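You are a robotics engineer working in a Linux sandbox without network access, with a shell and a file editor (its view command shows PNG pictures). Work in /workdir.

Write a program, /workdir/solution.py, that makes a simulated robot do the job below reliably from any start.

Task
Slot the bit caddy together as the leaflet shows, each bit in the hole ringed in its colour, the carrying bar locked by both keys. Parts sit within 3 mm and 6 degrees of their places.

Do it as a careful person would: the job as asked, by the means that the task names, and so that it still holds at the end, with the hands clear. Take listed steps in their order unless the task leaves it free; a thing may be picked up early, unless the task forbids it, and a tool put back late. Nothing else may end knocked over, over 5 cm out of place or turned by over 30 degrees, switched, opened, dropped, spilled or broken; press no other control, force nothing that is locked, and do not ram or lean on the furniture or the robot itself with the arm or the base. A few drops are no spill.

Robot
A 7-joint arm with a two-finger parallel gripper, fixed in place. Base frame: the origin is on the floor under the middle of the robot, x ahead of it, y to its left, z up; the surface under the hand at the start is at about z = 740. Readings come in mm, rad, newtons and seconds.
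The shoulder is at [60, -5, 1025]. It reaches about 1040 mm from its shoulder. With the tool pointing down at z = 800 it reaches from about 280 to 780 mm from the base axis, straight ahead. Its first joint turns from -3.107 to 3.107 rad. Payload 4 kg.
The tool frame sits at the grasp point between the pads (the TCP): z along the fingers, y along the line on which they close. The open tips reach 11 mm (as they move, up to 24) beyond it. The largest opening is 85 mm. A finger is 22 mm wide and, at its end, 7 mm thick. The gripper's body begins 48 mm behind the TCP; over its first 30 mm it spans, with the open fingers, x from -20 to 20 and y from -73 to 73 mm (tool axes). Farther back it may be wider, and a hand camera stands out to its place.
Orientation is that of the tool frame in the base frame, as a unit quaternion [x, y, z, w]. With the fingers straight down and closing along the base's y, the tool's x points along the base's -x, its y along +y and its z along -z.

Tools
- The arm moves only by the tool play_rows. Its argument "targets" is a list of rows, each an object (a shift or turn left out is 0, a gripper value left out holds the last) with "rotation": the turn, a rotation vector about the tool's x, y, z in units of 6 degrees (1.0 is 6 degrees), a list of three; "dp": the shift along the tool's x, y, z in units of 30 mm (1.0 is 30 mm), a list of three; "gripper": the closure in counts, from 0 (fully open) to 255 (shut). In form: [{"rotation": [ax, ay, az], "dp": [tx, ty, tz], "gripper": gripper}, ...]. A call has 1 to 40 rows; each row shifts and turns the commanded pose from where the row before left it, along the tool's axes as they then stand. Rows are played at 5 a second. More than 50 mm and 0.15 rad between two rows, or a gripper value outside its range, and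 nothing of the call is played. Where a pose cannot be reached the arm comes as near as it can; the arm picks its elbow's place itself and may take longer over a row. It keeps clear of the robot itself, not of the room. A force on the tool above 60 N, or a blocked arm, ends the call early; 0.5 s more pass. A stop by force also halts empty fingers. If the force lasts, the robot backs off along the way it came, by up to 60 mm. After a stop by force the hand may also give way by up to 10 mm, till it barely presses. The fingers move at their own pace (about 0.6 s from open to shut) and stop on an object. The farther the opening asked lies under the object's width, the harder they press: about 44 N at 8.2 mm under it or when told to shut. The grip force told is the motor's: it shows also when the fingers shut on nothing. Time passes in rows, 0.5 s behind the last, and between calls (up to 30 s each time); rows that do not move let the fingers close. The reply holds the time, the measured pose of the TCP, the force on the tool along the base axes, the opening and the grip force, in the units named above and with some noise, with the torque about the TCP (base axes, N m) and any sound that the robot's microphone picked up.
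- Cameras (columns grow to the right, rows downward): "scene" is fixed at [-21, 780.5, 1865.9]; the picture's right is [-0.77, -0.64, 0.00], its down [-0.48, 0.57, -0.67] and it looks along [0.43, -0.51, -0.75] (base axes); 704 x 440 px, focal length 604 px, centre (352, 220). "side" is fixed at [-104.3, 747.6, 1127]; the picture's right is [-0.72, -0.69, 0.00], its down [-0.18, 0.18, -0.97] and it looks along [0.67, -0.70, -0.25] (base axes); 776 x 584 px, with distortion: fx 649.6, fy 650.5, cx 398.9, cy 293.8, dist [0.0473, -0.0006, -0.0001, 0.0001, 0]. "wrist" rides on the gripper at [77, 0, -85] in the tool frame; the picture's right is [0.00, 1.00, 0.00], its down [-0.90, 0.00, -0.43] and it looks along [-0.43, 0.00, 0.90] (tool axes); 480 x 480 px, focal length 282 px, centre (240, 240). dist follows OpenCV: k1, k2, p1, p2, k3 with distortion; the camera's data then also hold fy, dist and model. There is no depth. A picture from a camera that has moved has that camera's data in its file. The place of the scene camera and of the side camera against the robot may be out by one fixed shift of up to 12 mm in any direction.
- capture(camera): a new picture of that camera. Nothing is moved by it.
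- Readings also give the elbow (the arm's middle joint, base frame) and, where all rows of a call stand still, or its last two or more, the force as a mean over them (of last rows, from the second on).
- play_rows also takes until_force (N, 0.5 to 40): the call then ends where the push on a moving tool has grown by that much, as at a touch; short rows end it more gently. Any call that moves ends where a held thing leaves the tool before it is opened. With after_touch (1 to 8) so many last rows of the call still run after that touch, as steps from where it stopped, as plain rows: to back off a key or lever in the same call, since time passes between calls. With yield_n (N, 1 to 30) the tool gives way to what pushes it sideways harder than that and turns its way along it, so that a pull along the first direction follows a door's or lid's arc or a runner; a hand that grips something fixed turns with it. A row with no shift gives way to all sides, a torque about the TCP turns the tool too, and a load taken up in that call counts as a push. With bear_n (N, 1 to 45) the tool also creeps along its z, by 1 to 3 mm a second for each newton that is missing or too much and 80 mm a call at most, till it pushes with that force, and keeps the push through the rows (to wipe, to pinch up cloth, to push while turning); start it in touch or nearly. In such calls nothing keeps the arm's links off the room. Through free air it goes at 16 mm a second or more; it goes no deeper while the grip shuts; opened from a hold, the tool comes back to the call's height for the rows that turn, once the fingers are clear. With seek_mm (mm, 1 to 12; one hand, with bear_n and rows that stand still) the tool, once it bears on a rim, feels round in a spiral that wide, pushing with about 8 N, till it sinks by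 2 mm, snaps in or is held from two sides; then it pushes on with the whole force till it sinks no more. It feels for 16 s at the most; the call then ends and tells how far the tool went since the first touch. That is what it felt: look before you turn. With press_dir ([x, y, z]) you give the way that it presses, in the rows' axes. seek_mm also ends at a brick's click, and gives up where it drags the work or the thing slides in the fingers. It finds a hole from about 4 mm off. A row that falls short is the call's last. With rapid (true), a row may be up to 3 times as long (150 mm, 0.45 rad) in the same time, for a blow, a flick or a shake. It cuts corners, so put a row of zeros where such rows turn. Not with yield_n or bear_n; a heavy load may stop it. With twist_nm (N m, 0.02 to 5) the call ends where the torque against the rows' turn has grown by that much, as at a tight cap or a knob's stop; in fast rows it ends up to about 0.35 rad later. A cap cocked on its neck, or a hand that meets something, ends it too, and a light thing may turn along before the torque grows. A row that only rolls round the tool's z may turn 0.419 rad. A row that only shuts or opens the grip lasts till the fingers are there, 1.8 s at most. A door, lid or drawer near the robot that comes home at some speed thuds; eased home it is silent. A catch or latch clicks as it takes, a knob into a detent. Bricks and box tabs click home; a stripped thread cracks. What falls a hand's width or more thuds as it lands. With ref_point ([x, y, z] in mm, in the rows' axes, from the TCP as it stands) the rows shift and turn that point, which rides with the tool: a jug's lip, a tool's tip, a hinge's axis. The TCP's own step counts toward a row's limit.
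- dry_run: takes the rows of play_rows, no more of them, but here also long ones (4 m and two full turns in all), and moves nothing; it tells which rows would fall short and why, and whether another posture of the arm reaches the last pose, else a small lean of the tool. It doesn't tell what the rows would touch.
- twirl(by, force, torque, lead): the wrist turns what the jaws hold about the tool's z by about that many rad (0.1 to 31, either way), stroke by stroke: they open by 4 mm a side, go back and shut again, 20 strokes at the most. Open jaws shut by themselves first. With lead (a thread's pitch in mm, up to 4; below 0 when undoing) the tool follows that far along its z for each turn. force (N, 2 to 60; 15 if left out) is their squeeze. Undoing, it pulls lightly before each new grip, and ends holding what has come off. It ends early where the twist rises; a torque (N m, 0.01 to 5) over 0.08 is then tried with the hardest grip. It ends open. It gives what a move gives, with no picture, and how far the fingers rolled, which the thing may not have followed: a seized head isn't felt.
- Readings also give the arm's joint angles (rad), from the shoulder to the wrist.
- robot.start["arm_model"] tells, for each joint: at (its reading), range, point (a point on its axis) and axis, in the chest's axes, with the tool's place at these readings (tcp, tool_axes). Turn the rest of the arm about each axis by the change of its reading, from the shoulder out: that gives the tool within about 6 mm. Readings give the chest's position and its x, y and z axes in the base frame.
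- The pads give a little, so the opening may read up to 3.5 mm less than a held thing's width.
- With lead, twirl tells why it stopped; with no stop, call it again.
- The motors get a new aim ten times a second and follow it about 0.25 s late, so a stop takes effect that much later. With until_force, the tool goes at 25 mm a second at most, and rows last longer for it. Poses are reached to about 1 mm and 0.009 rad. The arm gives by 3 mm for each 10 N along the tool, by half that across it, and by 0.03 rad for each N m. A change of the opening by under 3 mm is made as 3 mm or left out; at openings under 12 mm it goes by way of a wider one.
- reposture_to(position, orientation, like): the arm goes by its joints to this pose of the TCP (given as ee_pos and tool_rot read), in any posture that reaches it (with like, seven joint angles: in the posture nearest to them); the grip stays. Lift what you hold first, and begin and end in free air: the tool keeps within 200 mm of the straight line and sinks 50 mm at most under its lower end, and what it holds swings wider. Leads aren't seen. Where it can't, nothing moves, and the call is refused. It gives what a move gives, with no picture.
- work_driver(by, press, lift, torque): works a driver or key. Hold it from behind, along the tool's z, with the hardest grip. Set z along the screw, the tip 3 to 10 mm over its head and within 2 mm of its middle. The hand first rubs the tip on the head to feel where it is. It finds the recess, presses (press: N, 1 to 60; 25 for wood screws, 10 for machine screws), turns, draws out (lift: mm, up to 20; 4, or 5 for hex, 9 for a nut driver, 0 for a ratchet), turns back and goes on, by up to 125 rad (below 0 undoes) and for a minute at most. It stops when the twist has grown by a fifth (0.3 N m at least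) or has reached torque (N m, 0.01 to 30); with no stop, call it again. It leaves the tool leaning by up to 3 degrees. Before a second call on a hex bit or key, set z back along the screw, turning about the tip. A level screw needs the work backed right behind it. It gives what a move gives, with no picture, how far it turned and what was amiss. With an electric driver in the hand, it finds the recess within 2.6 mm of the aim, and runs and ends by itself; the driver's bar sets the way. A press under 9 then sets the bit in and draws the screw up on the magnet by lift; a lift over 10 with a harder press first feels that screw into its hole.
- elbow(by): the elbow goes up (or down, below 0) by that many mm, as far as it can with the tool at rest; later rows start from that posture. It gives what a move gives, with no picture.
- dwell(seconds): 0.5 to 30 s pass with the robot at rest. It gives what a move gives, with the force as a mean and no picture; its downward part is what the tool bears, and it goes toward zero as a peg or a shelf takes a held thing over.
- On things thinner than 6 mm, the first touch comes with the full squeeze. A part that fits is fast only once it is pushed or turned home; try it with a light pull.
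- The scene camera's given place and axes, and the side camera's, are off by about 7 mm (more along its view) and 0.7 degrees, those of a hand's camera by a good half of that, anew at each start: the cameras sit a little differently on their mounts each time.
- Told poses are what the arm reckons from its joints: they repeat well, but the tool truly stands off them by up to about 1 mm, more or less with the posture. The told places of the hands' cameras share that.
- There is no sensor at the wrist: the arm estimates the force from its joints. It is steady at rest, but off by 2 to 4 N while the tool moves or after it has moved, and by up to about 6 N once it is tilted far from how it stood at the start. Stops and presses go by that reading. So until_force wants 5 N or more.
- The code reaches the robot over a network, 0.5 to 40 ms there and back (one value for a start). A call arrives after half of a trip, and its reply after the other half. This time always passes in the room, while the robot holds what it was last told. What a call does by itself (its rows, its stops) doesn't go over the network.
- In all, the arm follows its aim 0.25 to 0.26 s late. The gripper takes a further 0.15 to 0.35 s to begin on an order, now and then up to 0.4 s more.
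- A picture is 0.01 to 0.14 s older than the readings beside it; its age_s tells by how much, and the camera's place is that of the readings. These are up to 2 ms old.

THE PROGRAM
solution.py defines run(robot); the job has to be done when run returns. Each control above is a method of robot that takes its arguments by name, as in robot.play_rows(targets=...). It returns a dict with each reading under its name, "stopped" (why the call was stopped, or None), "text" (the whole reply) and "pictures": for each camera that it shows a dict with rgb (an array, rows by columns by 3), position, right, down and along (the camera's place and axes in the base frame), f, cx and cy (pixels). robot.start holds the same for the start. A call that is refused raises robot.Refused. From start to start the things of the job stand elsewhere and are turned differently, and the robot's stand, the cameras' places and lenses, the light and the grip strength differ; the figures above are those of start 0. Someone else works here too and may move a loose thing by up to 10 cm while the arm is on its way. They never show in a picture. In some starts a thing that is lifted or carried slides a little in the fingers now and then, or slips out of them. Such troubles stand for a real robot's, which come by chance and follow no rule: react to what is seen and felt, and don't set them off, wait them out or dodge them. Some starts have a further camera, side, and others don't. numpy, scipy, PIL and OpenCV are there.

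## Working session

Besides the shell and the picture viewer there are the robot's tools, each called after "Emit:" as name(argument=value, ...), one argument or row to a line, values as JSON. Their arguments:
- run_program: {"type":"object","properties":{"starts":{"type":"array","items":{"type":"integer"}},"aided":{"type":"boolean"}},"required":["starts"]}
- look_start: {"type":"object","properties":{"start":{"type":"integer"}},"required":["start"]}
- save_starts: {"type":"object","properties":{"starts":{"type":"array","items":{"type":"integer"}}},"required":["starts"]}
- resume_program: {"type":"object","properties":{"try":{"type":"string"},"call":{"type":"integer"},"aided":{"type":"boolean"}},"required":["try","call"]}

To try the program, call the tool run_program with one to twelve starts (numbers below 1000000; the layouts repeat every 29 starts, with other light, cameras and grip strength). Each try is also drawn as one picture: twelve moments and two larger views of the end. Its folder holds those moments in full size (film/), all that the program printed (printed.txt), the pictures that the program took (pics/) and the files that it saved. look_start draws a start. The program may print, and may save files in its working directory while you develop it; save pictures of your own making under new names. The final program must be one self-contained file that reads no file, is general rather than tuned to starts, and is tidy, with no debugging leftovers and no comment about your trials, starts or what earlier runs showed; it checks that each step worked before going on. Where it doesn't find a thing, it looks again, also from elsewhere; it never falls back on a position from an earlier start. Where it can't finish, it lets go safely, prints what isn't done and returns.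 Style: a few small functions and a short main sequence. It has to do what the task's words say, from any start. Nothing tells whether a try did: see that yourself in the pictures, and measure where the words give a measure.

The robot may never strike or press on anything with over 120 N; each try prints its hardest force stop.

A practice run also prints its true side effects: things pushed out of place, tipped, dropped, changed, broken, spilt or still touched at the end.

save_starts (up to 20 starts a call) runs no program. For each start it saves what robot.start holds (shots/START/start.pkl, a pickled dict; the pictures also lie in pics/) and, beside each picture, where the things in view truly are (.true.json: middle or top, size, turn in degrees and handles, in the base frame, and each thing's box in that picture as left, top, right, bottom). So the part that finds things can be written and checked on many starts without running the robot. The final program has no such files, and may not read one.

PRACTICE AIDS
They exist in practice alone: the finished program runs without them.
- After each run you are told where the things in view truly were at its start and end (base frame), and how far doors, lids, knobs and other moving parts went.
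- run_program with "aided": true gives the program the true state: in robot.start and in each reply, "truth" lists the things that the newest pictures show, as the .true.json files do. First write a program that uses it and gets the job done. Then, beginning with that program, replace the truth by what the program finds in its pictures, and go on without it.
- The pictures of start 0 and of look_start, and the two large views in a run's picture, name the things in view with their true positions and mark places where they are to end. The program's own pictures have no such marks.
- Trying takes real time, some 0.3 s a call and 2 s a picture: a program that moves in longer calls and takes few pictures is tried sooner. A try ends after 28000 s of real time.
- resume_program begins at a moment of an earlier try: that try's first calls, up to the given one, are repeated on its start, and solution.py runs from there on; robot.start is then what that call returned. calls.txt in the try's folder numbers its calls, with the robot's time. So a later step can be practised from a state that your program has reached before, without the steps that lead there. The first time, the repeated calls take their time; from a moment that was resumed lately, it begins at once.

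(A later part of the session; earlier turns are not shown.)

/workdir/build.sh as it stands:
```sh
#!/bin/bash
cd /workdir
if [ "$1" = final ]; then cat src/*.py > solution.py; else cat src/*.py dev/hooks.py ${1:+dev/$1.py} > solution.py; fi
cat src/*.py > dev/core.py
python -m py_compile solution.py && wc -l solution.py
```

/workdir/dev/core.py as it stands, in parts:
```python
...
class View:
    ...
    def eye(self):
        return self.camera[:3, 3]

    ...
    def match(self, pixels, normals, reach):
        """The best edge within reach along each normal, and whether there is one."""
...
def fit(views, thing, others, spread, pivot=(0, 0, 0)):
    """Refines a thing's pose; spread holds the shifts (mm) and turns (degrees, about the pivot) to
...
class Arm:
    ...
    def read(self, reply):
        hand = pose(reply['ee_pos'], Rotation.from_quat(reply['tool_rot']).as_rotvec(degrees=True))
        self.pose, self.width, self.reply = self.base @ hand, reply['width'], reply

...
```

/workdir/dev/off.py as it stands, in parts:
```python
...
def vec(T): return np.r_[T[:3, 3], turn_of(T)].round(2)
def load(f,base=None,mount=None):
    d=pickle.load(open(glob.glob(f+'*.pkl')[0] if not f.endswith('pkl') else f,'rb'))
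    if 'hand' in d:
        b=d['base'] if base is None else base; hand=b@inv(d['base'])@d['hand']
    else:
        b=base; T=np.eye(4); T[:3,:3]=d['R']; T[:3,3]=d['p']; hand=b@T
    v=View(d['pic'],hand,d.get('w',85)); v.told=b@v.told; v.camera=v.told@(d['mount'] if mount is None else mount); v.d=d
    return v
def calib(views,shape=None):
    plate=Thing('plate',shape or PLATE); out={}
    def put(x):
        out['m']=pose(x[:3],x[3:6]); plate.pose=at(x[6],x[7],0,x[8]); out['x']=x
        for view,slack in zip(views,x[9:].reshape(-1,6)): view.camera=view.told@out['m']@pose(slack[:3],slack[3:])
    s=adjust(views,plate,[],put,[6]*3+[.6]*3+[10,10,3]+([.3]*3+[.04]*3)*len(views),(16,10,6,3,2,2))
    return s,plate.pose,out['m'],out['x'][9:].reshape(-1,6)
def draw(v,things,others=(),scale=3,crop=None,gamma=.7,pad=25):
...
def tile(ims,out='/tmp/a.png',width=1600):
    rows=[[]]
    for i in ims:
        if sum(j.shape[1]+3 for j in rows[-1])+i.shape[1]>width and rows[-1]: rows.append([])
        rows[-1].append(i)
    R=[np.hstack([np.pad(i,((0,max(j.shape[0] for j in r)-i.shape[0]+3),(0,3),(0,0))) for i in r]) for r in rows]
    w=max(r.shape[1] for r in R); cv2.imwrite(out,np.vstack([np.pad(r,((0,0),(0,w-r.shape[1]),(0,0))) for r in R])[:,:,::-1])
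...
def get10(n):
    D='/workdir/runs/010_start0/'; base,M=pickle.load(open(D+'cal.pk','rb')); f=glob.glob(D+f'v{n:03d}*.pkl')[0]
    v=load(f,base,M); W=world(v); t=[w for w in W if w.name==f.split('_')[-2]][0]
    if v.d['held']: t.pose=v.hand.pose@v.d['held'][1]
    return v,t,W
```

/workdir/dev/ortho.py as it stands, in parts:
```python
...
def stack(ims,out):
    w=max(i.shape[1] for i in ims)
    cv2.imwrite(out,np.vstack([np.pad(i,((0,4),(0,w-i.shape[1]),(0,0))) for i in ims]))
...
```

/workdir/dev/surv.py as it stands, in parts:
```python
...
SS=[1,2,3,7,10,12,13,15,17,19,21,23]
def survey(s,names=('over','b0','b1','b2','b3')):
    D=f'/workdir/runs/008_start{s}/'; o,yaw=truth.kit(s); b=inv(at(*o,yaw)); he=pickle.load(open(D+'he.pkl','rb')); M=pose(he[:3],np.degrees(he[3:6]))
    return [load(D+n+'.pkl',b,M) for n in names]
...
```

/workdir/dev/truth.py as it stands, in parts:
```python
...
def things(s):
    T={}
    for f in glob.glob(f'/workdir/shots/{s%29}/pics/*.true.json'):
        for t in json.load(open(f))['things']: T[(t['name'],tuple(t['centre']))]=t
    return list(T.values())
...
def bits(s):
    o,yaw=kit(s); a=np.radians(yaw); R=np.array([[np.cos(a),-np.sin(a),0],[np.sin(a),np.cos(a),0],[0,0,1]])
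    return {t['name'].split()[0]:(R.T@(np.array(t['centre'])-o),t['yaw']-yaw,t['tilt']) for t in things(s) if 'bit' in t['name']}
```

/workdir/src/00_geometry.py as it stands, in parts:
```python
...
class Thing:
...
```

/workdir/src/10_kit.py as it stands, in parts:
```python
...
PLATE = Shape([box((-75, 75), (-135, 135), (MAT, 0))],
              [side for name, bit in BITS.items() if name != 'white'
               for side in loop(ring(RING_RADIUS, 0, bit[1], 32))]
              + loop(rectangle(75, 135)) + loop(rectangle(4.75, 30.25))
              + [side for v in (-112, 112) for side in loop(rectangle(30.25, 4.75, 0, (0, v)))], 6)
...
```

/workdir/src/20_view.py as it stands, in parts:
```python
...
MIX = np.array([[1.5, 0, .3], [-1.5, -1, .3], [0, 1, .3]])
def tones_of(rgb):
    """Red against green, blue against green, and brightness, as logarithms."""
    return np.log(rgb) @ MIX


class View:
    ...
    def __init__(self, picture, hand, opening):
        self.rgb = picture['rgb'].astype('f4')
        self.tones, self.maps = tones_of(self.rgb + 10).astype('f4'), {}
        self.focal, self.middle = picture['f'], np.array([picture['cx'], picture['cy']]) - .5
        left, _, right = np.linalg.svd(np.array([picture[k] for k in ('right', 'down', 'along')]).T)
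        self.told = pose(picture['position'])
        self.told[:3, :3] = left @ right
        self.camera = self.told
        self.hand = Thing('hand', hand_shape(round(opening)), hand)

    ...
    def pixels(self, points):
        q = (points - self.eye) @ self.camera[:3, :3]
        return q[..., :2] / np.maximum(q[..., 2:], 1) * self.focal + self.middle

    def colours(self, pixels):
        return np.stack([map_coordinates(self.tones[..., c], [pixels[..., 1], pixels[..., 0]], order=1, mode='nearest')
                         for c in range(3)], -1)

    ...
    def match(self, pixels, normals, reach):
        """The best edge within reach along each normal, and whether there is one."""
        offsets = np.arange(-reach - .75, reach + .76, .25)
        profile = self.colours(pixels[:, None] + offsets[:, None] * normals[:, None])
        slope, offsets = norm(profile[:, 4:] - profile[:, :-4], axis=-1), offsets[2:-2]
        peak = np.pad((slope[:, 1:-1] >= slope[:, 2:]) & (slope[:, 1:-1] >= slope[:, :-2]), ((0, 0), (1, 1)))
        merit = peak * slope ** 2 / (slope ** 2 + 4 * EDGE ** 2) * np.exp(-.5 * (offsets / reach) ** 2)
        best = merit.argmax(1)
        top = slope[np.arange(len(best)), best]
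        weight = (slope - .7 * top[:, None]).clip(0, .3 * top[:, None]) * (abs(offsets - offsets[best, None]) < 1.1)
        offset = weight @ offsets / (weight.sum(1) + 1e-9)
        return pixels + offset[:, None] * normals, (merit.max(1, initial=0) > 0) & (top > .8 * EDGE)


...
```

```bash
cd /workdir && cat src/30_arm.py src/40_job.py dev/hooks.py dev/t1.py
```

```text
# ---------------------------------------------------------------- the arm

SHOULDER, HAND_LENGTH, STRETCH = np.array([60., -5., 1025.]), 309, 722
CAMERA = np.array([77., 0., -85.])


class Arm:
    """The robot, moved and read in the plate's frame."""

    def __init__(self, robot):
        self.robot = robot
        self.base = np.eye(4)      # the robot's base
        self.mount = np.eye(4)     # the wrist camera against its told pose
        self.read(robot.start)
        self.aim = self.pose       # the commanded pose
        self.opening = self.width

    def read(self, reply):
        hand = pose(reply['ee_pos'], Rotation.from_quat(reply['tool_rot']).as_rotvec(degrees=True))
        self.pose, self.width, self.reply = self.base @ hand, reply['width'], reply

    def rebase(self, origin):
        """From now on, poses count from this origin."""
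        self.base, self.pose, self.aim = (inv(origin) @ T for T in (self.base, self.pose, self.aim))

    def overreach(self, hand):
        return norm(apply(hand, -HAND_LENGTH * UP) - apply(self.base, SHOULDER)) - STRETCH

    def drawn_in(self, hand):
        """The pose, shifted towards the robot as far as it takes to reach it."""
        while self.overreach(hand) > 0:
            inward = apply(self.base, SHOULDER) - apply(hand, -HAND_LENGTH * UP)
            hand = moved(hand, 5 * unit(inward * (1, 1, 0)))
        return hand

    def between(self, start, end, step):
        """Poses on the straight way, turning the hand the way round that keeps its last joint in range."""
        def split(hand):
            lean = swing(-UP, hand[:3, 2])
            level = pose(turn=-lean) @ hand
            out = hand[:3, 3] - apply(self.base, SHOULDER)
            bearing, heading = np.degrees(np.arctan2([out[1], level[1, 0]], [out[0], level[0, 0]]))
            return np.r_[hand[:3, 3], lean[:2], bearing + (heading - bearing + 180) % 360 - 180]
        a, b = split(start), split(end)
        n = int(np.ceil(max(norm((b - a)[:3]) / step, norm((b - a)[3:]) / min(7.5, step), 1)))
        return [pose(s[:3], (*s[3:5], 0)) @ hand_at((0, 0, 0), s[5]) for s in np.linspace(a, b, n + 1)[1:]]

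    def play(self, way, opening=None, **options):
        """Plays one row for each pose; tells whether all were played without a stop."""
        for i in range(0, len(way), 40):
            chain = [self.aim] + way[i:i + 40]
            rows = [{'dp': list(T[:3, 3] / 30), 'rotation': list(turn_of(T) / 6)}
                    for T in (inv(a) @ b for a, b in zip(chain, chain[1:]))]
            if opening is not None:
                self.opening = opening
                rows[0]['gripper'] = int(np.clip(round((85.3 - opening) * 3), 0, 255))
            self.read(self.robot.play_rows(targets=rows, **options))
            self.aim = chain[-1]
            if self.reply['stopped'] or norm((self.pose - self.aim)[:3, 3]) > 8:
                self.aim = self.stop_on(chain)
                return False
        return True

    def stop_on(self, chain):
        """The commanded pose after an early end: on the rows' line, as far as the hand got."""
        stops = []
        for a, b in zip(chain, chain[1:]):
            line, step = (b - a)[:3, 3], inv(a) @ b
            share = np.clip((self.pose - a)[:3, 3] @ line / (line @ line + 1e-9), 0, 1)
            stops.append(a @ pose(share * step[:3, 3], share * turn_of(step)))
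        stop = min(stops, key=lambda T: norm((T - self.pose)[:3, 3]) + norm(turn_of(inv(T) @ self.pose)))
        return stop if norm((stop - self.pose)[:3, 3]) < 4 else self.pose

    def go(self, *goals, step=45, **options):
        """Moves through the goals in straight lines, pausing at each corner."""
        way = []
        for goal in goals:
            way += way[-1:] + self.between(way[-1] if way else self.aim, goal, step)
        return self.play(way, **options)

    def grip(self, opening):
        self.play([self.aim] * 2, opening)

    def unwind(self):
        """Rolls the hand to the middle of its last joint's range."""
        roll = np.degrees(self.reply['joint angles'][6])
        self.play([self.aim @ at(yaw=a) for a in np.linspace(0, roll, 10)], opening=85)

    def trim(self):
        """In free air, lets the commanded pose follow a lasting offset of the measured one."""
        error = inv(self.aim) @ self.pose
        self.aim = self.aim @ pose(.3 * error[:3, 3], .3 * turn_of(error))

    def look(self):
        view = View(self.robot.capture(camera='wrist')['pictures']['wrist'], self.pose, self.width)
        view.told = self.base @ view.told
        view.camera = view.told @ self.mount
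        return view


def eye_at(place, heading=0, lean=25):
    """The hand's pose that puts its camera at this place; at a lean of 25 it looks straight down."""
    return hand_at(place, heading, lean) @ pose(-CAMERA)


# ---------------------------------------------------------------- the job

class Job:
    def __init__(self, robot):
        self.arm = Arm(robot)
        self.plate = Thing('plate', PLATE)
        self.things = [Thing('bench', BENCH), self.plate, Thing('block', BLOCK)]
        self.held, self.in_hand = None, None

    def clearance(self, hand, opening, load=None, but=()):
        """The gap between the things around and the hand at this pose, with a load (thing, pose in hand)."""
        points = hand_shape(round(opening)).skin
        if load:
            points = np.vstack([points, apply(load[1], load[0].shape.skin)])
        points = apply(hand, points)
        gap = 99
        for thing in self.things:
            if thing not in but and not (load and thing is load[0]):
                corners = apply(thing.pose, thing.shape.corners)
                near = ((points > corners.min(0) - 25) & (points < corners.max(0) + 25)).all(1)
                gap = min(gap, thing.distance(points[near]).min(initial=99))
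        return gap

    def travel(self, goal, opening=None):
        """Moves to a pose by way of the lowest height that clears everything."""
        arm, load = self.arm, self.held and (self.held, self.in_hand)
        for height in np.arange(max(arm.aim[2, 3], goal[2, 3]), 420, 15):
            first, second = (arm.drawn_in(moved(T, (height - T[2, 3]) * UP)) for T in (arm.aim, goal))
            if all(self.clearance(T, opening or arm.width, load) > 12
                   for T in [first] + arm.between(first, second, 15)):
                break
        if not arm.go(first, second, goal, step=30 if load else 45, opening=opening):
            raise Trouble('the arm was stopped on its way')
        arm.trim()

    def find_plate(self):
        arm = self.arm
        arm.unwind()
        score, place = spot_plate(arm.robot.start['pictures']['scene'], 776)
        arm.rebase(place)
        arm.go(eye_at((20, 0, 320)), opening=0)
        score, place = spot_plate(arm.robot.capture(camera='wrist')['pictures']['wrist'], 776)
        arm.rebase(arm.base @ place)

    def calibrate(self):
        """Finds the plate exactly, by sight and touch, and with it how the camera sits on the hand."""
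        arm, views = self.arm, []
        for eye in (eye_at((0, -90, 250), -90, 0), eye_at((30, -70, 270)), eye_at((30, 70, 270)),
                    eye_at((0, 90, 250), 90, 0), eye_at((60, 0, 170), 0, 0)):
            arm.go(eye)
            views.append(arm.look())
        arm.go(hand_at((-55, 0, 45)))
        arm.go(hand_at((-55, 0, 5)), step=2, until_force=6)
        self.plate.pose = at(z=arm.pose[2, 3] - reach_of_tips(0))
        arm.go(hand_at((-55, 0, 60)))
        start = self.plate.pose

        def put(x):
            arm.mount = pose(x[:3], x[3:6])
            self.plate.pose = start @ at(x[6], x[7], 0, x[8])
            for view, slack in zip(views, x[9:].reshape(-1, 6)):
                view.camera = view.told @ arm.mount @ pose(slack[:3], slack[3:])
        spread = [6] * 3 + [.6] * 3 + [10, 10, 3] + ([.3] * 3 + [.04] * 3) * len(views)
        support = adjust(views, self.plate, [], put, spread, (16, 10, 6, 3, 2, 2))
        arm.rebase(self.plate.pose)
        self.plate.pose = np.eye(4)
        return support

    def press_in(self, seat, depth, way=-UP, spread=.6, tries=12):
        """Pushes the held thing in until the hand is at seat, feeling for the opening if it meets the rim."""
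        arm = self.arm
        across = np.linalg.svd([way])[2][1:]
        offsets = np.array(list(product(np.arange(-3, 3.1, .2), repeat=2))) @ across
        belief = 1 / (1 + (norm(offsets, axis=1) / spread) ** 2) ** 2
        for _ in range(tries):
            aim = offsets[belief.argmax()]
            arm.go(moved(seat, aim - way * (depth + 3)), step=10)
            arm.trim()
            arm.go(moved(seat, aim - way * (depth - 5)), step=1.5, until_force=7)
            miss = (arm.pose - seat)[:3, 3]
            if -miss @ way < depth - 3:
                arm.go(moved(seat, aim + 4 * way), step=3, until_force=12)
                return -(arm.pose - seat)[:3, 3] @ way
            for tried, doubt in ((miss - way * (miss @ way), .9), (aim, .3)):
                belief *= 1 - doubt * np.exp(-(norm(offsets - tried, axis=1) / .6) ** 4)
        return depth


# ================= development hooks =================
import pickle, time, traceback
np.set_printoptions(suppress=True, linewidth=220)
LOG = open('log.txt', 'w', buffering=1)
def log(*a): print(*a, file=LOG)
def fmt(T): return f"{T[:3, 3].round(1)}"
def vec(T): return np.r_[T[:3, 3], turn_of(T)].round(2)
STATE = {'n': 0, 'tag': '', 'truth': {}, 'job': None}
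_play = Arm.play
def play(self, poses, opening=None, **o):
    ok = _play(self, poses, opening, **o); r = self.reply; e = self.pose @ inv(poses[-1])
    log(f" {r['time']:.1f} n{len(poses)} {fmt(self.pose)} e{(self.pose - poses[-1])[:3, 3].round(1)}{turn_of(e).round(1)} F{np.round(self.base[:3,:3] @ r['wrist_force'], 0)} w{r['width']}",
        f"q{np.round(r['joint angles'][4:], 1)}" if len(poses) > 8 and not o else '', o or '', (r['stopped'] or '')[:(38 if 'as was asked' in (r['stopped'] or '') else 200)], r.get('sound') or '')
    return ok
Arm.play = play
_look = Arm.look
def look(self):
    cap = self.robot.capture
    box_ = {}
    class R:
        def capture(s, camera): box_['r'] = cap(camera=camera); return box_['r']
    robot, self.robot = self.robot, R()
    try: v = _look(self)
    finally: self.robot = robot
    STATE['n'] += 1; job = STATE['job']; truth = box_['r'].get('truth')
    name = f"v{STATE['n']:03d}_{STATE['tag']}"
    pickle.dump({'pic': box_['r']['pictures']['wrist'], 'hand': self.pose, 'w': self.width, 'base': self.base, 'mount': self.mount, 'truth': truth,
                 'things': [(t.name, t.pose) for t in job.things] if job else [], 'held': job and job.held and (job.held.name, job.in_hand)}, open(name + '.pkl', 'wb'))
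    log('  look', name)
    return v
Arm.look = look
_init = Job.__init__
def init(self, robot): _init(self, robot); STATE['job'] = self
Job.__init__ = init

def run(robot):
    job = Job(robot); arm = job.arm
    STATE['tag'] = 'cal'
    job.find_plate(); log('rough', vec(inv(arm.base)))
    log('support', job.calibrate(), vec(inv(arm.base)), vec(arm.mount))
    W = job.things
    P = []
    def add(name, shape, start, goal, grasp, opening, depth): 
        t = Thing(name, shape, start, goal); W.append(t); P.append((t, grasp, opening, depth))
    add('gable1', GABLE, at(-55, 370, MAT), at(0, -112, -20), hand_at((0, 0, 124)), 26, 20)
    add('gable2', GABLE, at(-55, 425, MAT), at(0, 112, -20), hand_at((0, 0, 124)), 26, 20)
    add('trail', TENONED_RAIL, at(133, 0, MAT, 90), at(0, 0, -20, 90), hand_at((-22, 0, 64), 0, 10), 22, 20)
    add('rail1', SIDE_RAIL, at(70, 310, MAT, 90), at(-56, 0, 0, 90), hand_at((-32, 0, 42), 0, 20), 22, 40)
    add('rail2', SIDE_RAIL, at(130, 310, MAT, 90), at(56, 0, 0, 90), hand_at((-32, 0, 42), 0, 20), 22, 40)
    for i, (v, g) in enumerate(((209, -56), (262, 0), (315, 56))):
        add(f'div{i}', DIVIDER, at(-55, v, MAT), at(0, g, 0), hand_at((-35, 0, 44), 0, 20), 20, 40)
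    for n, (r, ringpos, hole, _) in BITS.items():
        h = 90 if ringpos[1] < 0 else -90
        add(n, BitShape(r), at(*hole, MAT, h), at(*ringpos, -20, h), hand_at((0, 0, 95)), 2 * r + 12, 20)
    add('bar', BAR, at(-132, 0, -14, 90), at(0, 0, 91, 90), hand_at((-133, 0, 22), 180), 34, 0)
    add('key1', KEY, at(-105, -255, MAT), at(0, 122, 84), hand_at((0, 7, 50), 90), 40, 25)
    add('key2', KEY, at(-105, -315, MAT), at(0, -122, 84), hand_at((0, -7, 50), -90), 40, 25)
    for t, grasp, opening, depth in P:
        if t.name in SKIP: continue
        log('=====', t.name); t0 = time.time()
        try:
            g = t.pose @ grasp
            log('clear', job.clearance(g, opening, but=[t]), job.clearance(t.goal @ grasp, opening, but=[t]), arm.overreach(g), arm.overreach(t.goal @ grasp))
            if arm.overreach(moved(g, 45 * UP)) > 8: log('too far'); continue
            job.travel(moved(g, 45 * UP), opening); STATE['tag'] = t.name + '_above'; arm.look()
            arm.go(g, step=8, until_force=12)
            arm.grip(0)
            job.held, job.in_hand = t, inv(arm.pose) @ t.pose
            job.in_hand = inv(grasp) @ at(0, 0, 0) ; job.in_hand = moved(job.in_hand, (inv(arm.pose) @ t.pose - inv(grasp))[:3, 3] * (1, 0, 1))
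            if arm.width < 5: job.held = None; arm.go(moved(g, 45 * UP), opening=opening); continue
            arm.go(moved(g, 32 * UP), step=8); STATE['tag'] = t.name + '_lift'; arm.look()
            seat = t.goal @ inv(job.in_hand)
            if t.name == 'bar':
                V = np.array([0, 1., 0])
                job.travel(moved(seat, -275 * V)); STATE['tag'] = 'bar_hover'; arm.look()
                log('left', job.press_in(moved(seat, -245 * V), 16.5, V, tries=20))
                arm.go(moved(seat, -45 * V), step=5, until_force=10); arm.look()
                log('left', job.press_in(moved(seat, -20 * V), 17.5, V, tries=20))
                arm.go(moved(seat, 0 * V), step=3, until_force=10); arm.look()
            else:
                hover = moved(seat, (depth + 5) * UP)
                if t.name == 'trail':
                    job.travel(at(yaw=25) @ hover); arm.go(*[at(yaw=a) @ hover for a in (12, 0)], step=4)
                else: job.travel(hover)
                STATE['tag'] = t.name + '_hover'; arm.look()
                log('left', job.press_in(seat, depth))
            arm.grip(opening); t.pose = t.goal; job.held = None
            arm.go(moved(arm.aim, 45 * UP), step=15); STATE['tag'] = t.name + '_done'; arm.look()
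        except Trouble as e: log('TROUBLE', e); break
        log('real', time.time() - t0)
SKIP = ['blue', 'green']
```

```bash
cd /workdir && cat dev/off.py dev/surv.py dev/test_bits.py dev/truth.py dev/lg.sh dev/sheet.py; ls runs/008_start1 runs/010_start0 | head -120
```

```text
import sys; sys.path.insert(0,'/workdir/dev')
from core import *
import pickle,glob,time
np.set_printoptions(suppress=True, linewidth=220)
def vec(T): return np.r_[T[:3, 3], turn_of(T)].round(2)
def load(f,base=None,mount=None):
    d=pickle.load(open(glob.glob(f+'*.pkl')[0] if not f.endswith('pkl') else f,'rb'))
    if 'hand' in d:
        b=d['base'] if base is None else base; hand=b@inv(d['base'])@d['hand']
    else:
        b=base; T=np.eye(4); T[:3,:3]=d['R']; T[:3,3]=d['p']; hand=b@T
    v=View(d['pic'],hand,d.get('w',85)); v.told=b@v.told; v.camera=v.told@(d['mount'] if mount is None else mount); v.d=d
    return v
def calib(views,shape=None):
    plate=Thing('plate',shape or PLATE); out={}
    def put(x):
        out['m']=pose(x[:3],x[3:6]); plate.pose=at(x[6],x[7],0,x[8]); out['x']=x
        for view,slack in zip(views,x[9:].reshape(-1,6)): view.camera=view.told@out['m']@pose(slack[:3],slack[3:])
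    s=adjust(views,plate,[],put,[6]*3+[.6]*3+[10,10,3]+([.3]*3+[.04]*3)*len(views),(16,10,6,3,2,2))
    return s,plate.pose,out['m'],out['x'][9:].reshape(-1,6)
def draw(v,things,others=(),scale=3,crop=None,gamma=.7,pad=25):
    im=cv2.resize((255*(v.rgb/255)**gamma).astype(np.uint8),None,fx=scale,fy=scale,interpolation=cv2.INTER_CUBIC); allp=[]
    for t in things:
        P,n=v.outline(t,others); px=v.pixels(apply(t.pose,P)); allp.append(px)
        if not len(P): continue
        f,ok=v.match(px,n,2); good=ok&(abs(((f-px)*n).sum(1))<.8)
        for (x,y),g in zip(px,good): cv2.circle(im,(int((x+.5)*scale),int((y+.5)*scale)),1,(0,255,255) if g else (255,0,255),-1)
    allp=np.vstack(allp)
    if crop is None and len(allp): lo=np.clip(allp.min(0)-pad,0,480).astype(int); hi=np.clip(allp.max(0)+pad,0,480).astype(int); crop=(*lo,*hi)
    if crop: im=im[int(crop[1]*scale):int(crop[3]*scale),int(crop[0]*scale):int(crop[2]*scale)]
    return im[::-1,::-1]
def tile(ims,out='/tmp/a.png',width=1600):
    rows=[[]]
    for i in ims:
        if sum(j.shape[1]+3 for j in rows[-1])+i.shape[1]>width and rows[-1]: rows.append([])
        rows[-1].append(i)
    R=[np.hstack([np.pad(i,((0,max(j.shape[0] for j in r)-i.shape[0]+3),(0,3),(0,0))) for i in r]) for r in rows]
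    w=max(r.shape[1] for r in R); cv2.imwrite(out,np.vstack([np.pad(r,((0,0),(0,w-r.shape[1]),(0,0))) for r in R])[:,:,::-1])
SH={'gab':GABLE,'tra':TENONED_RAIL,'ten':TENONED_RAIL,'rai':SIDE_RAIL,'sid':SIDE_RAIL,'div':DIVIDER,'bar':BAR,'key':KEY,'pla':PLATE,'ben':BENCH,'blo':BLOCK}
def world(v): return [Thing(n,SH.get(n[:3]) if n.split()[0] not in BITS else BitShape(BITS[n.split()[0]][0]),p) for n,p in v.d['things']]
def get10(n):
    D='/workdir/runs/010_start0/'; base,M=pickle.load(open(D+'cal.pk','rb')); f=glob.glob(D+f'v{n:03d}*.pkl')[0]
    v=load(f,base,M); W=world(v); t=[w for w in W if w.name==f.split('_')[-2]][0]
    if v.d['held']: t.pose=v.hand.pose@v.d['held'][1]
    return v,t,W
from off import *
import truth
SS=[1,2,3,7,10,12,13,15,17,19,21,23]
def survey(s,names=('over','b0','b1','b2','b3')):
    D=f'/workdir/runs/008_start{s}/'; o,yaw=truth.kit(s); b=inv(at(*o,yaw)); he=pickle.load(open(D+'he.pkl','rb')); M=pose(he[:3],np.degrees(he[3:6]))
    return [load(D+n+'.pkl',b,M) for n in names]
def white(s):
    v=survey(s,['c1'])[0]; P=np.array([(u,w,0.) for u in(-60,60) for w in range(-90,91,10)]); P=P[v.shows(P)]
    return np.median(v.colours(v.pixels(P)),0)
def axes(s):
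    return {n:(c,np.array([np.sin(np.radians(y))*np.sin(np.radians(t)),-np.cos(np.radians(y))*np.sin(np.radians(t)),np.cos(np.radians(t))])) for n,(c,y,t) in truth.bits(s).items()}
from surv import *
import sys
fix=[Thing('bench',BENCH),Thing('plate',PLATE),Thing('block',BLOCK),Thing('t',TENONED_RAIL,at(133,0,MAT,90)),Thing('bar',BAR,at(-133,0,-14,90))]
pts=np.mgrid[-180:280:4,-620:-40:4,-28:62:4].reshape(3,-1).T.astype(float)
out={}
for s in map(int,sys.argv[1:]):
    V=survey(s); w=white(s); A=axes(s); t0=time.time(); line=f'{s}:'
    for n in BITS:
        b=Thing(n,BitShape(BITS[n][0])); sup=spot_bit(V,w,b,fix,pts); c,a=A[n]; z=b.pose[:3,2]
        ang=min(np.degrees(np.arccos(np.clip(z@(a*(g,g,1)),-1,1))) for g in(1,-1))
        e=norm(apply(b.pose,43.5*UP)-c); out[s,n]=b.pose
        line+=f" {n[:3]}{'*' if a[2]<.99 else ''} {sup:.2f}/{e:.1f}/{ang:.0f}"
    print(line,f'{time.time()-t0:.0f}s',flush=True)
pickle.dump(out,open(f'/tmp/bits{sys.argv[1]}.pk','wb'))
import json,glob,numpy as np,pickle
def things(s):
    T={}
    for f in glob.glob(f'/workdir/shots/{s%29}/pics/*.true.json'):
        for t in json.load(open(f))['things']: T[(t['name'],tuple(t['centre']))]=t
    return list(T.values())
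def kit(s):
    t=[t for t in things(s) if t['name']=='tenoned rail'][0]
    yaw=t['yaw']+90; a=np.radians(yaw)
    return np.array([t['centre'][0]-133*np.cos(a),t['centre'][1]-133*np.sin(a),776]),yaw
def bits(s):
    o,yaw=kit(s); a=np.radians(yaw); R=np.array([[np.cos(a),-np.sin(a),0],[np.sin(a),np.cos(a),0],[0,0,1]])
    return {t['name'].split()[0]:(R.T@(np.array(t['centre'])-o),t['yaw']-yaw,t['tilt']) for t in things(s) if 'bit' in t['name']}
#!/bin/bash
# lg.sh rundir from-pattern nlines
cut -c1-230 /workdir/runs/$1/log.txt | sed -e "s/{'until_force': \([0-9]*\)}/U\1/" -e 's/stopped in row \([0-9]*\): the force on the t.*/STOP\1/' -e 's/  */ /g' -e 's/\[ /[/g' -e 's/-0\.\([] ]\)/0\1/g' -e 's/\.\([] ]\)/\1/g' | awk -v p="$2" '$0~p{f=1} f' | head -${3:-50}
import sys,pickle,cv2,numpy as np
def load(f): return pickle.load(open(f,'rb'))
def sheet(files,out,cols=3,rot=False,scale=1):
    ims=[]
    for f in files:
        im=(load(f)['pic']['rgb'] if f.endswith('pkl') else cv2.imread(f)[:,:,::-1]).copy()
        if rot: im=im[::-1,::-1].copy()
        im=cv2.resize(im,None,fx=scale,fy=scale,interpolation=cv2.INTER_CUBIC)
        cv2.putText(im,f.split('/')[-1][:-4],(4,14),0,0.5,(255,0,255),1)
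        ims.append(im)
    h=max(i.shape[0] for i in ims);w=max(i.shape[1] for i in ims)
    W=np.zeros((h*((len(ims)+cols-1)//cols),w*cols,3),np.uint8)
    for i,im in enumerate(ims): W[h*(i//cols):h*(i//cols)+im.shape[0],w*(i%cols):w*(i%cols)+im.shape[1]]=im
    cv2.imwrite(out,W[:,:,::-1])
if __name__=='__main__':
    sheet(sys.argv[5:],sys.argv[1],int(sys.argv[2]),int(sys.argv[3]),float(sys.argv[4]))
runs/008_start1:
b0.pkl
b1.pkl
b2.pkl
b3.pkl
c0.pkl
c1.pkl
c2.pkl
calls.txt
film
film.png
he.pkl
kit.pkl
log.txt
over.pkl
parts.pkl
pics
printed.txt
solution.py

runs/010_start0:
cal.pk
calls.txt
film
film.png
log.txt
pics
printed.txt
solution.py
v001_cal.pkl
v002_cal.pkl
v003_cal.pkl
v004_cal.pkl
v005_cal.pkl
v006_gable1_above.pkl
v007_gable1_lift.pkl
v008_gable1_hover.pkl
v009_gable1_done.pkl
v010_gable2_above.pkl
v011_gable2_lift.pkl
v012_gable2_hover.pkl
v013_gable2_done.pkl
v014_trail_above.pkl
v015_trail_lift.pkl
v016_trail_hover.pkl
v017_trail_done.pkl
v018_rail1_above.pkl
v019_rail1_lift.pkl
v020_rail1_hover.pkl
v021_rail1_done.pkl
v022_rail2_above.pkl
v023_rail2_lift.pkl
v024_rail2_hover.pkl
v025_rail2_done.pkl
v026_div0_above.pkl
v027_div0_lift.pkl
v028_div0_hover.pkl
v029_div0_done.pkl
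v030_div1_above.pkl
v031_div1_lift.pkl
v032_div1_hover.pkl
v033_div1_done.pkl
v034_div2_above.pkl
v035_div2_lift.pkl
v036_div2_hover.pkl
v037_div2_done.pkl
v038_black_above.pkl
v039_black_lift.pkl
v040_black_hover.pkl
v041_black_done.pkl
v042_purple_above.pkl
v043_purple_lift.pkl
v044_purple_hover.pkl
v045_purple_done.pkl
v046_red_above.pkl
v047_red_lift.pkl
v048_red_hover.pkl
v049_red_done.pkl
v050_orange_above.pkl
v051_orange_lift.pkl
v052_orange_hover.pkl
v053_orange_done.pkl
v054_yellow_above.pkl
v055_yellow_lift.pkl
v056_yellow_hover.pkl
v057_yellow_done.pkl
v058_white_above.pkl
v059_white_lift.pkl
v060_white_hover.pkl
v061_white_done.pkl
v062_bar_above.pkl
v063_bar_lift.pkl
v064_bar_hover.pkl
v065_bar_hover.pkl
v066_bar_hover.pkl
v067_bar_done.pkl
v068_key1_above.pkl
v069_key1_lift.pkl
v070_key1_hover.pkl
v071_key1_done.pkl
v072_key2_above.pkl
v073_key2_lift.pkl
v074_key2_hover.pkl
v075_key2_done.pkl
```

View /workdir/start0/pics/000_scene.png

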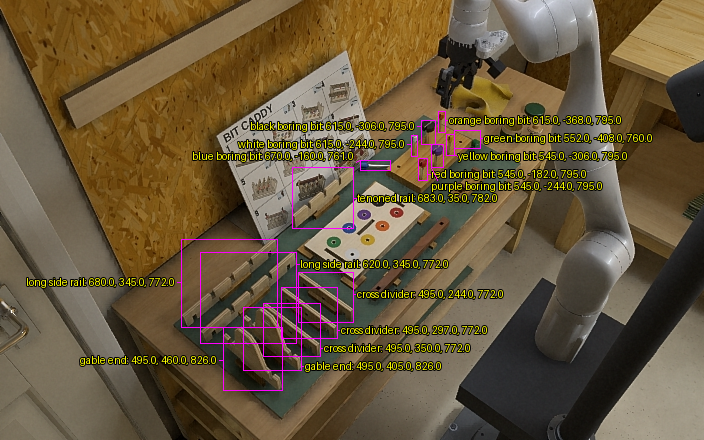

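```bash
cd /workdir && export OMP_NUM_THREADS=1 && ./build.sh t1 && cat > /tmp/c.py <<'E'
import sys; sys.path.insert(0,'/workdir/dev')
from surv import *
D='/workdir/runs/010_start0/'; base,M=pickle.load(open(D+'cal.pk','rb'))
print(vec(M))
V=[load(f,None,np.eye(4)) for f in sorted(glob.glob(D+'v00[1-5]*.pkl'))]
t0=time.time(); s,p,m,sl=calib(V); print(s,vec(p),vec(m),time.time()-t0, vec(inv(base)@V[0].d['base']))
for s in SS:
    V=survey(s,['c0','c1','c2']); r=calib(V); print(s,round(r[0],3),vec(r[1]),vec(r[2]))
for n in (6,10,14,18,22,26,30,34,38,42,46,50,54,58,62,68,72):
    v,t,W=get10(n); p0=t.pose; t0=time.time(); sup=fit([v],t,W,(3,3,.5,.3,.3,2)); print(t.name,round(sup,2),vec(inv(p0)@t.pose),round(time.time()-t0,1))
E
python /tmp/c.py
```

```text
801 solution.py
[ 0.61 -3.66 -1.92 -0.29 -0.12  0.17]
0.9947671376242805 [-0.63 -1.35  0.    0.    0.   -0.02] [ 0.6  -3.68 -2.17 -0.32 -0.12  0.18] 0.21542143821716309 [-0.64 -1.19 -0.32  0.    0.   -0.02]
1 0.833 [1.2  0.8  0.   0.   0.   0.57] [-5.85 -0.39 -9.05 -0.09  0.16 -0.39]
2 0.993 [0.72 0.09 0.   0.   0.   0.04] [ 1.4  -1.63  1.09 -0.08  0.02 -0.3 ]
3 0.949 [-0.68 -0.06  0.    0.    0.   -0.12] [-3.47  3.31 -4.93  0.33 -0.47 -0.07]
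7 0.997 [0.   0.54 0.   0.   0.   0.19] [ 1.13 -0.68 -1.57 -0.19 -0.06 -0.04]
10 0.689 [ 1.33 -0.59  0.    0.    0.   -0.3 ] [-2.68 -3.78  5.5  -0.06 -0.11  0.08]
12 0.998 [-0.58 -0.38  0.    0.    0.   -0.15] [ 0.32  0.81  1.09 -0.18 -0.29  0.08]
13 0.994 [0.61 1.08 0.   0.   0.   0.12] [-0.23  1.57  4.66  0.09  0.06  0.17]
15 0.994 [-0.35 -0.35  0.    0.    0.   -0.15] [-2.23  1.66 -0.28  0.18  0.35 -0.25]
17 0.959 [ 0.91  0.17  0.    0.    0.   -0.08] [-5.65 -2.01 16.39 -0.41  0.17  0.08]
19 0.658 [0.45 0.85 0.   0.   0.   0.17] [ 0.05 -1.54  3.67 -0.17  0.3   0.34]
21 0.854 [ 0.54 -0.32  0.    0.    0.   -0.12] [ 1.37 -1.67  3.27 -0.37  0.    0.23]
23 0.994 [ 1.8   1.77  0.    0.    0.   -0.01] [ 3.5  -0.58  3.33 -0.29  0.15  0.6 ]
gable1 0.92 [-0.46  0.34 -0.24  0.14  0.18 -0.18] 0.3
gable2 0.96 [-0.43  0.09 -0.24  0.05  0.15 -0.02] 0.2
trail 0.95 [-0.07  0.23 -0.43 -0.16 -0.28 -0.02] 0.2
rail1 0.95 [-0.08  0.22  0.08 -0.04 -0.21  0.01] 0.2
rail2 0.88 [-0.2   0.15  0.06 -0.09 -0.11  0.01] 0.3
div0 0.99 [ 0.58  0.14  0.03  0.01 -0.01  0.07] 0.2
div1 1.0 [ 0.37  0.32  0.13  0.02 -0.    0.08] 0.2
div2 1.0 [ 0.09  0.29 -0.06  0.05 -0.03  0.01] 0.2
black 0.97 [-0.12  0.39 -0.3   0.03 -0.01  0.  ] 0.2
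purple 0.88 [-0.03  0.14 -0.37  0.03  0.    0.  ] 0.2
red 0.92 [-0.14  0.22 -0.31  0.01  0.05  0.  ] 0.2
orange 0.82 [ 0.27  0.25 -0.16 -0.05  0.03  0.  ] 0.2
yellow 0.87 [-0.47 -0.29 -0.16  0.13  0.02  0.  ] 0.2
white 0.9 [-0.55 -0.19  0.1   0.13 -0.01  0.01] 0.2
bar 0.93 [0.33 1.8  0.26 0.   0.02 0.02] 0.2
key1 0.95 [-0.24  5.28 -0.31 -0.01  0.08 -0.11] 0.2
key2 0.93 [-0.67 -4.68 -0.33  0.07 -0.02  0.46] 0.2
```

```bash
cd /workdir && export OMP_NUM_THREADS=1 && rm -f /tmp/a.png && cat > /tmp/c.py <<'E'
import sys; sys.path.insert(0,'/workdir/dev')
from surv import *
ims=[]
for s in (10,19):
    V=survey(s,['c0','c1','c2']); r=calib(V); t=Thing('p',PLATE,r[1])
    ims+=[draw(v,[t],scale=1.6,gamma=1) for v in V]
tile(ims)
E
python /tmp/c.py
```

```text
(no output)
```

View /tmp/a.png

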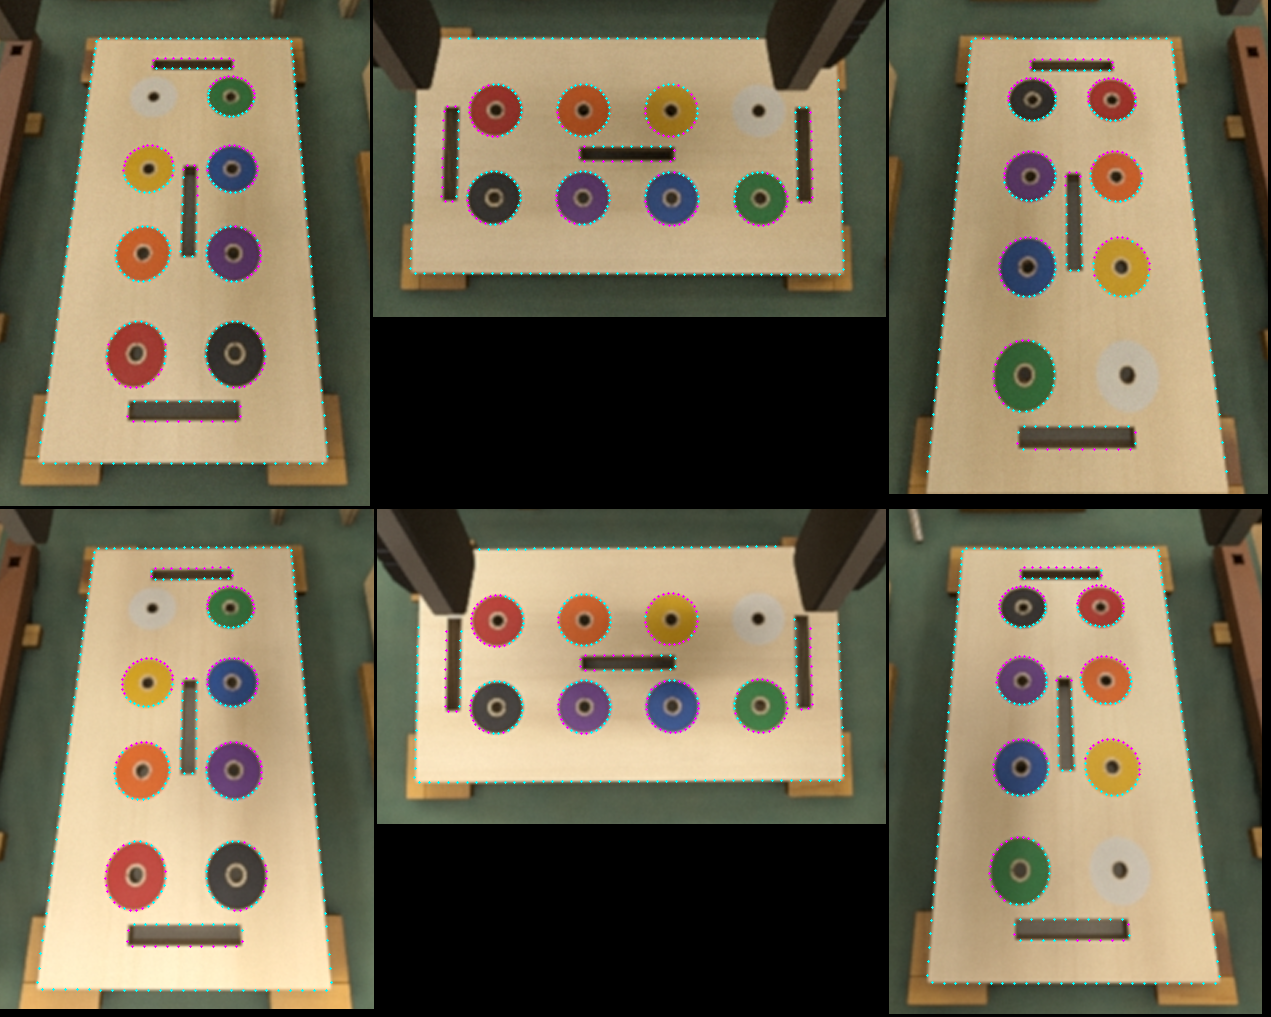

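```bash
cd /workdir && export OMP_NUM_THREADS=1 && python - <<'E'
p='src/20_view.py'; s=open(p).read()
s=s.replace("""        return np.stack([map_coordinates(self.tones[..., c], [pixels[..., 1], pixels[..., 0]], order=1, mode='nearest')
                         for c in range(3)], -1)""","""        return np.stack([map_coordinates(self.rgb[..., c], [pixels[..., 1], pixels[..., 0]], order=1, mode='nearest')
                         for c in range(3)], -1)""")
s=s.replace("""        self.rgb = picture['rgb'].astype('f4')
        self.tones, self.maps = tones_of(self.rgb + 10).astype('f4'), {}""","""        self.rgb = picture['rgb'].astype('f4') + 10
        self.tones, self.maps = tones_of(self.rgb).astype('f4'), {}""")
s=s.replace("""        slope, offsets = norm(profile[:, 4:] - profile[:, :-4], axis=-1), offsets[2:-2]
""","""        profile = profile / profile.mean(1, keepdims=True) @ MIX
        slope, offsets = norm(profile[:, 4:] - profile[:, :-4], axis=-1), offsets[2:-2]
""")
open(p,'w').write(s)
p='dev/off.py'; s=open(p).read()
s=s.replace("(v.rgb/255)**gamma","((v.rgb-10)/255)**gamma"); open(p,'w').write(s)
p='dev/surv.py'; s=open(p).read()
s=s.replace("np.median(v.colours(v.pixels(P)),0)","tones_of(np.median(v.colours(v.pixels(P)),0))"); open(p,'w').write(s)
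E
./build.sh t1; cat > /tmp/c.py <<'E'
import sys; sys.path.insert(0,'/workdir/dev')
from surv import *
D='/workdir/runs/010_start0/'; base,M=pickle.load(open(D+'cal.pk','rb'))
V=[load(f,None,np.eye(4)) for f in sorted(glob.glob(D+'v00[1-5]*.pkl'))]
t0=time.time(); s,p,m,sl=calib(V); print(s,vec(p),vec(m),time.time()-t0, vec(inv(base)@V[0].d['base']))
for s in SS:
    V=survey(s,['c0','c1','c2']); r=calib(V); print(s,round(r[0],3),vec(r[1]),vec(r[2]))
for n in (6,10,14,18,22,26,30,34,38,42,46,50,54,58,62,68,72):
    v,t,W=get10(n); p0=t.pose; t0=time.time(); sup=fit([v],t,W,(3,3,.5,.3,.3,2)); print(t.name,round(sup,2),vec(inv(p0)@t.pose)[[0,1,2,5]],end='; ')
E
python /tmp/c.py
```

```text
802 solution.py
0.9979057591623036 [-0.66 -1.35  0.    0.    0.   -0.02] [ 0.62 -3.56 -2.22 -0.29 -0.12  0.17] 0.26067376136779785 [-0.64 -1.19 -0.32  0.    0.   -0.02]
1 0.998 [1.06 0.84 0.   0.   0.   0.53] [-5.27 -0.13 -9.82 -0.09  0.06 -0.39]
2 0.995 [0.72 0.1  0.   0.   0.   0.01] [ 1.18 -1.54  1.03 -0.07  0.06 -0.25]
3 1.0 [-0.75  0.09  0.    0.    0.   -0.15] [-3.7   3.13 -5.35  0.28 -0.46 -0.02]
7 1.0 [-0.01  0.47  0.    0.    0.    0.26] [ 1.06 -0.94 -1.64 -0.24 -0.03 -0.09]
10 0.993 [ 1.11 -0.46  0.    0.    0.   -0.32] [-2.6  -3.42  4.68 -0.05 -0.13  0.11]
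12 1.0 [-0.58 -0.32  0.    0.    0.   -0.18] [ 0.38  0.96  1.1  -0.15 -0.31  0.11]
13 1.0 [0.58 1.06 0.   0.   0.   0.14] [-0.24  1.75  4.63  0.11  0.06  0.16]
15 0.995 [-0.36 -0.35  0.    0.    0.   -0.14] [-2.15  1.57 -0.3   0.16  0.34 -0.26]
17 1.0 [ 0.79  0.2   0.    0.    0.   -0.14] [-5.44 -2.09 15.95 -0.45  0.12  0.13]
19 0.991 [0.21 0.88 0.   0.   0.   0.15] [ 0.44 -0.86  2.78 -0.12  0.23  0.33]
21 0.998 [ 0.4  -0.43  0.    0.    0.   -0.06] [ 1.74 -1.56  2.67 -0.4  -0.05  0.16]
23 0.998 [ 1.79  1.77  0.    0.    0.   -0.02] [ 3.51 -0.51  3.32 -0.28  0.15  0.61]
gable1 0.92 [-0.64  0.31 -0.3  -0.19]; gable2 0.95 [-0.83 -0.   -0.39 -0.02]; trail 0.94 [-0.11  0.35 -0.44 -0.04]; rail1 0.95 [-0.15  0.24 -0.15  0.01]; rail2 0.94 [-0.13  0.09 -0.22  0.  ]; div0 1.0 [ 0.58  0.12 -0.03  0.07]; div1 0.99 [ 0.41  0.26 -0.02  0.09]; div2 1.0 [ 0.1   0.26 -0.15  0.02]; black 0.97 [-0.04  0.39 -0.21  0.  ]; purple 0.87 [-0.02  0.24 -0.28  0.  ]; red 0.92 [-0.03  0.24 -0.17  0.  ]; orange 0.87 [ 0.25  0.24 -0.22 -0.  ]; yellow 0.93 [-0.58 -0.29 -0.13  0.  ]; white 0.89 [-0.49 -0.16  0.07  0.01]; bar 0.97 [ 0.67  1.83 -0.14 -0.01]; key1 0.93 [-0.16  5.37 -0.23  0.1 ]; key2 0.91 [-0.68 -4.71 -0.29  0.26]; 
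```

```bash
cd /workdir
python - <<'E'
import pickle,sys,numpy as np
sys.path.insert(0,'dev'); import truth
np.set_printoptions(suppress=True,linewidth=200)
d=pickle.load(open('dev/bittruth.pk','rb')); print(type(d),list(d.items())[:2] if isinstance(d,dict) else d[:2])
for s in range(29):
    o,y=truth.kit(s); print(s,o[:2].round(),round(y),'|',' '.join(f"{n[:3]}{c.round().astype(int).tolist()}y{yy:.0f}t{t:.0f}" for n,(c,yy,t) in truth.bits(s).items() if t>3 or abs(c[2]-19.5)>3 or np.hypot(*(c[:2]-dict(black=(65,-341),purple=(-5,-279),blue=(65,-217),green=(-5,-403),red=(-5,-217),orange=(65,-403),yellow=(-5,-341),white=(65,-279))[n]))>5).replace(', ',','))
print(truth.things(13)[0])
E
```

```text
<class 'dict'> [((1, 'white'), (array([  65., -279.,   19.]), array([-0., -0.,  1.]))), ((1, 'yellow'), (array([  -5., -341.,   19.]), array([-0., -0.,  1.])))]
0 [550.  35.] 0 | gre[2,-443,-16]y-100t85 blu[120,-195,-15]y137t83
1 [550. -65.] 0 | gre[-73,-442,-18]y170t82 blu[116,-213,-15]y-2t83 pur[-56,-251,-14]y-168t81 bla[116,-303,-12]y-42t80
2 [550. -65.] 0 | gre[-49,-421,-16]y47t85 pur[-48,-263,-14]y-1t81 bla[90,-351,19]y-5t0
3 [435. 343.] 45 | gre[-41,-366,-16]y-182t85 blu[135,-228,-16]y-133t82 pur[-54,-245,-14]y-4t81 bla[150,-332,-19]y-47t89
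4 [550.  85.] 0 | gre[-87,-379,-16]y-32t85 blu[108,-237,-15]y23t83
5 [550.  35.] 0 | gre[-36,-437,-16]y-135t84 blu[113,-213,-15]y-128t83 bla[117,-337,-12]y-178t80
6 [550.  35.] 0 | gre[-92,-457,-20]y29t97
7 [ 308. -400.] -45 | gre[-1,-438,-16]y-88t85 pur[-55,-286,-14]y5t81 bla[143,-324,-19]y50t89
8 [550. -15.] 0 | gre[-86,-419,-16]y-105t85 blu[126,-199,-15]y-44t83
9 [600. -15.] 0 | blu[112,-234,-15]y-166t83 pur[-50,-292,-14]y176t81 bla[111,-341,-12]y0t80
10 [550.  35.] 0 | gre[-76,-444,-16]y-82t85 blu[160,-248,7]y-27t0
11 [550. -15.] 0 | gre[18,-446,-16]y81t85 pur[-62,-242,-14]y21t81
12 [ 449. -329.] -45 | gre[26,-452,-16]y-101t85 blu[124,-185,-15]y190t83 bla[227,-446,-24]y-94t79
13 [600. -65.] 0 | gre[-39,-373,-3]y-127t65 blu[99,-192,-15]y156t83 bla[154,-365,-19]y31t89
14 [550.  35.] 0 | gre[-64,-391,-16]y164t85 blu[121,-198,-15]y-29t83 bla[114,-345,-12]y161t80
15 [600. -15.] 0 | gre[-88,-403,-16]y38t85 blu[120,-202,-15]y40t83 pur[-27,-255,3]y55t69
16 [550.  35.] 0 | gre[-4,-443,-16]y77t85 blu[141,-217,-17]y-90t79 bla[157,-408,-19]y-69t89
17 [470. 308.] 45 | gre[-30,-447,-18]y-167t81 blu[130,-242,-15]y17t83 pur[-38,-301,-14]y-175t81 bla[156,-345,-19]y-33t89
18 [550.  85.] 0 | gre[-75,-446,-16]y102t85 blu[116,-230,-15]y7t83 bla[90,-333,19]y-78t0
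19 [550. -15.] 0 | ora[67,-401,20]y-93t5 gre[41,-448,-8]y-117t55 blu[126,-198,-15]y13t83 pur[-37,-297,-14]y-173t81 bla[119,-312,-12]y35t80
20 [500. -65.] 0 | gre[51,-504,-28]y-64t84 blu[128,-187,-15]y-125t82 pur[-54,-270,-14]y-164t81 bla[135,-351,-14]y-54t76
21 [600.  35.] 0 | gre[-33,-449,-18]y-149t81 blu[78,-128,3]y20t110 pur[-31,-266,2]y143t66
22 [550.  85.] 0 | gre[-19,-543,-28]y-121t84 blu[132,-235,-15]y-19t83 bla[181,-359,-20]y-142t87
23 [ 550. -115.] 0 | gre[-89,-370,-16]y124t85 blu[97,-187,-11]y16t91 pur[-36,-278,-1]y116t62
24 [550. 135.] 0 | gre[27,-440,-16]y-86t85 blu[102,-196,-15]y-155t83 pur[-48,-265,-14]y2t81
25 [ 600. -115.] 0 | red[-5,-215,20]y-90t4 gre[-52,-379,-16]y-12t85 blu[106,-208,-15]y-6t83 pur[-35,-255,-1]y-30t62 bla[129,-349,-12]y-36t80
26 [600. -15.] 0 | gre[-54,-360,-16]y-176t85 blu[122,-197,-15]y54t83 pur[-47,-265,-14]y-156t81
27 [600. -15.] 0 | gre[-63,-396,-16]y171t85 blu[122,-200,-15]y60t83 bla[120,-344,-12]y12t80
28 [500. -65.] 0 | gre[-48,-421,-16]y175t84 blu[98,-222,-15]y7t83 pur[-52,-264,-14]y-149t81 bla[163,-366,-19]y97t89
{'name': 'gable end', 'centre': [545.0, 360.0, 826.0], 'size': [150.0, 9.0, 148.0], 'yaw': 0.0, 'tilt': 0, 'foot_top_z': [752.0, 899.0], 'box': [204, 122, 265, 182]}
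```

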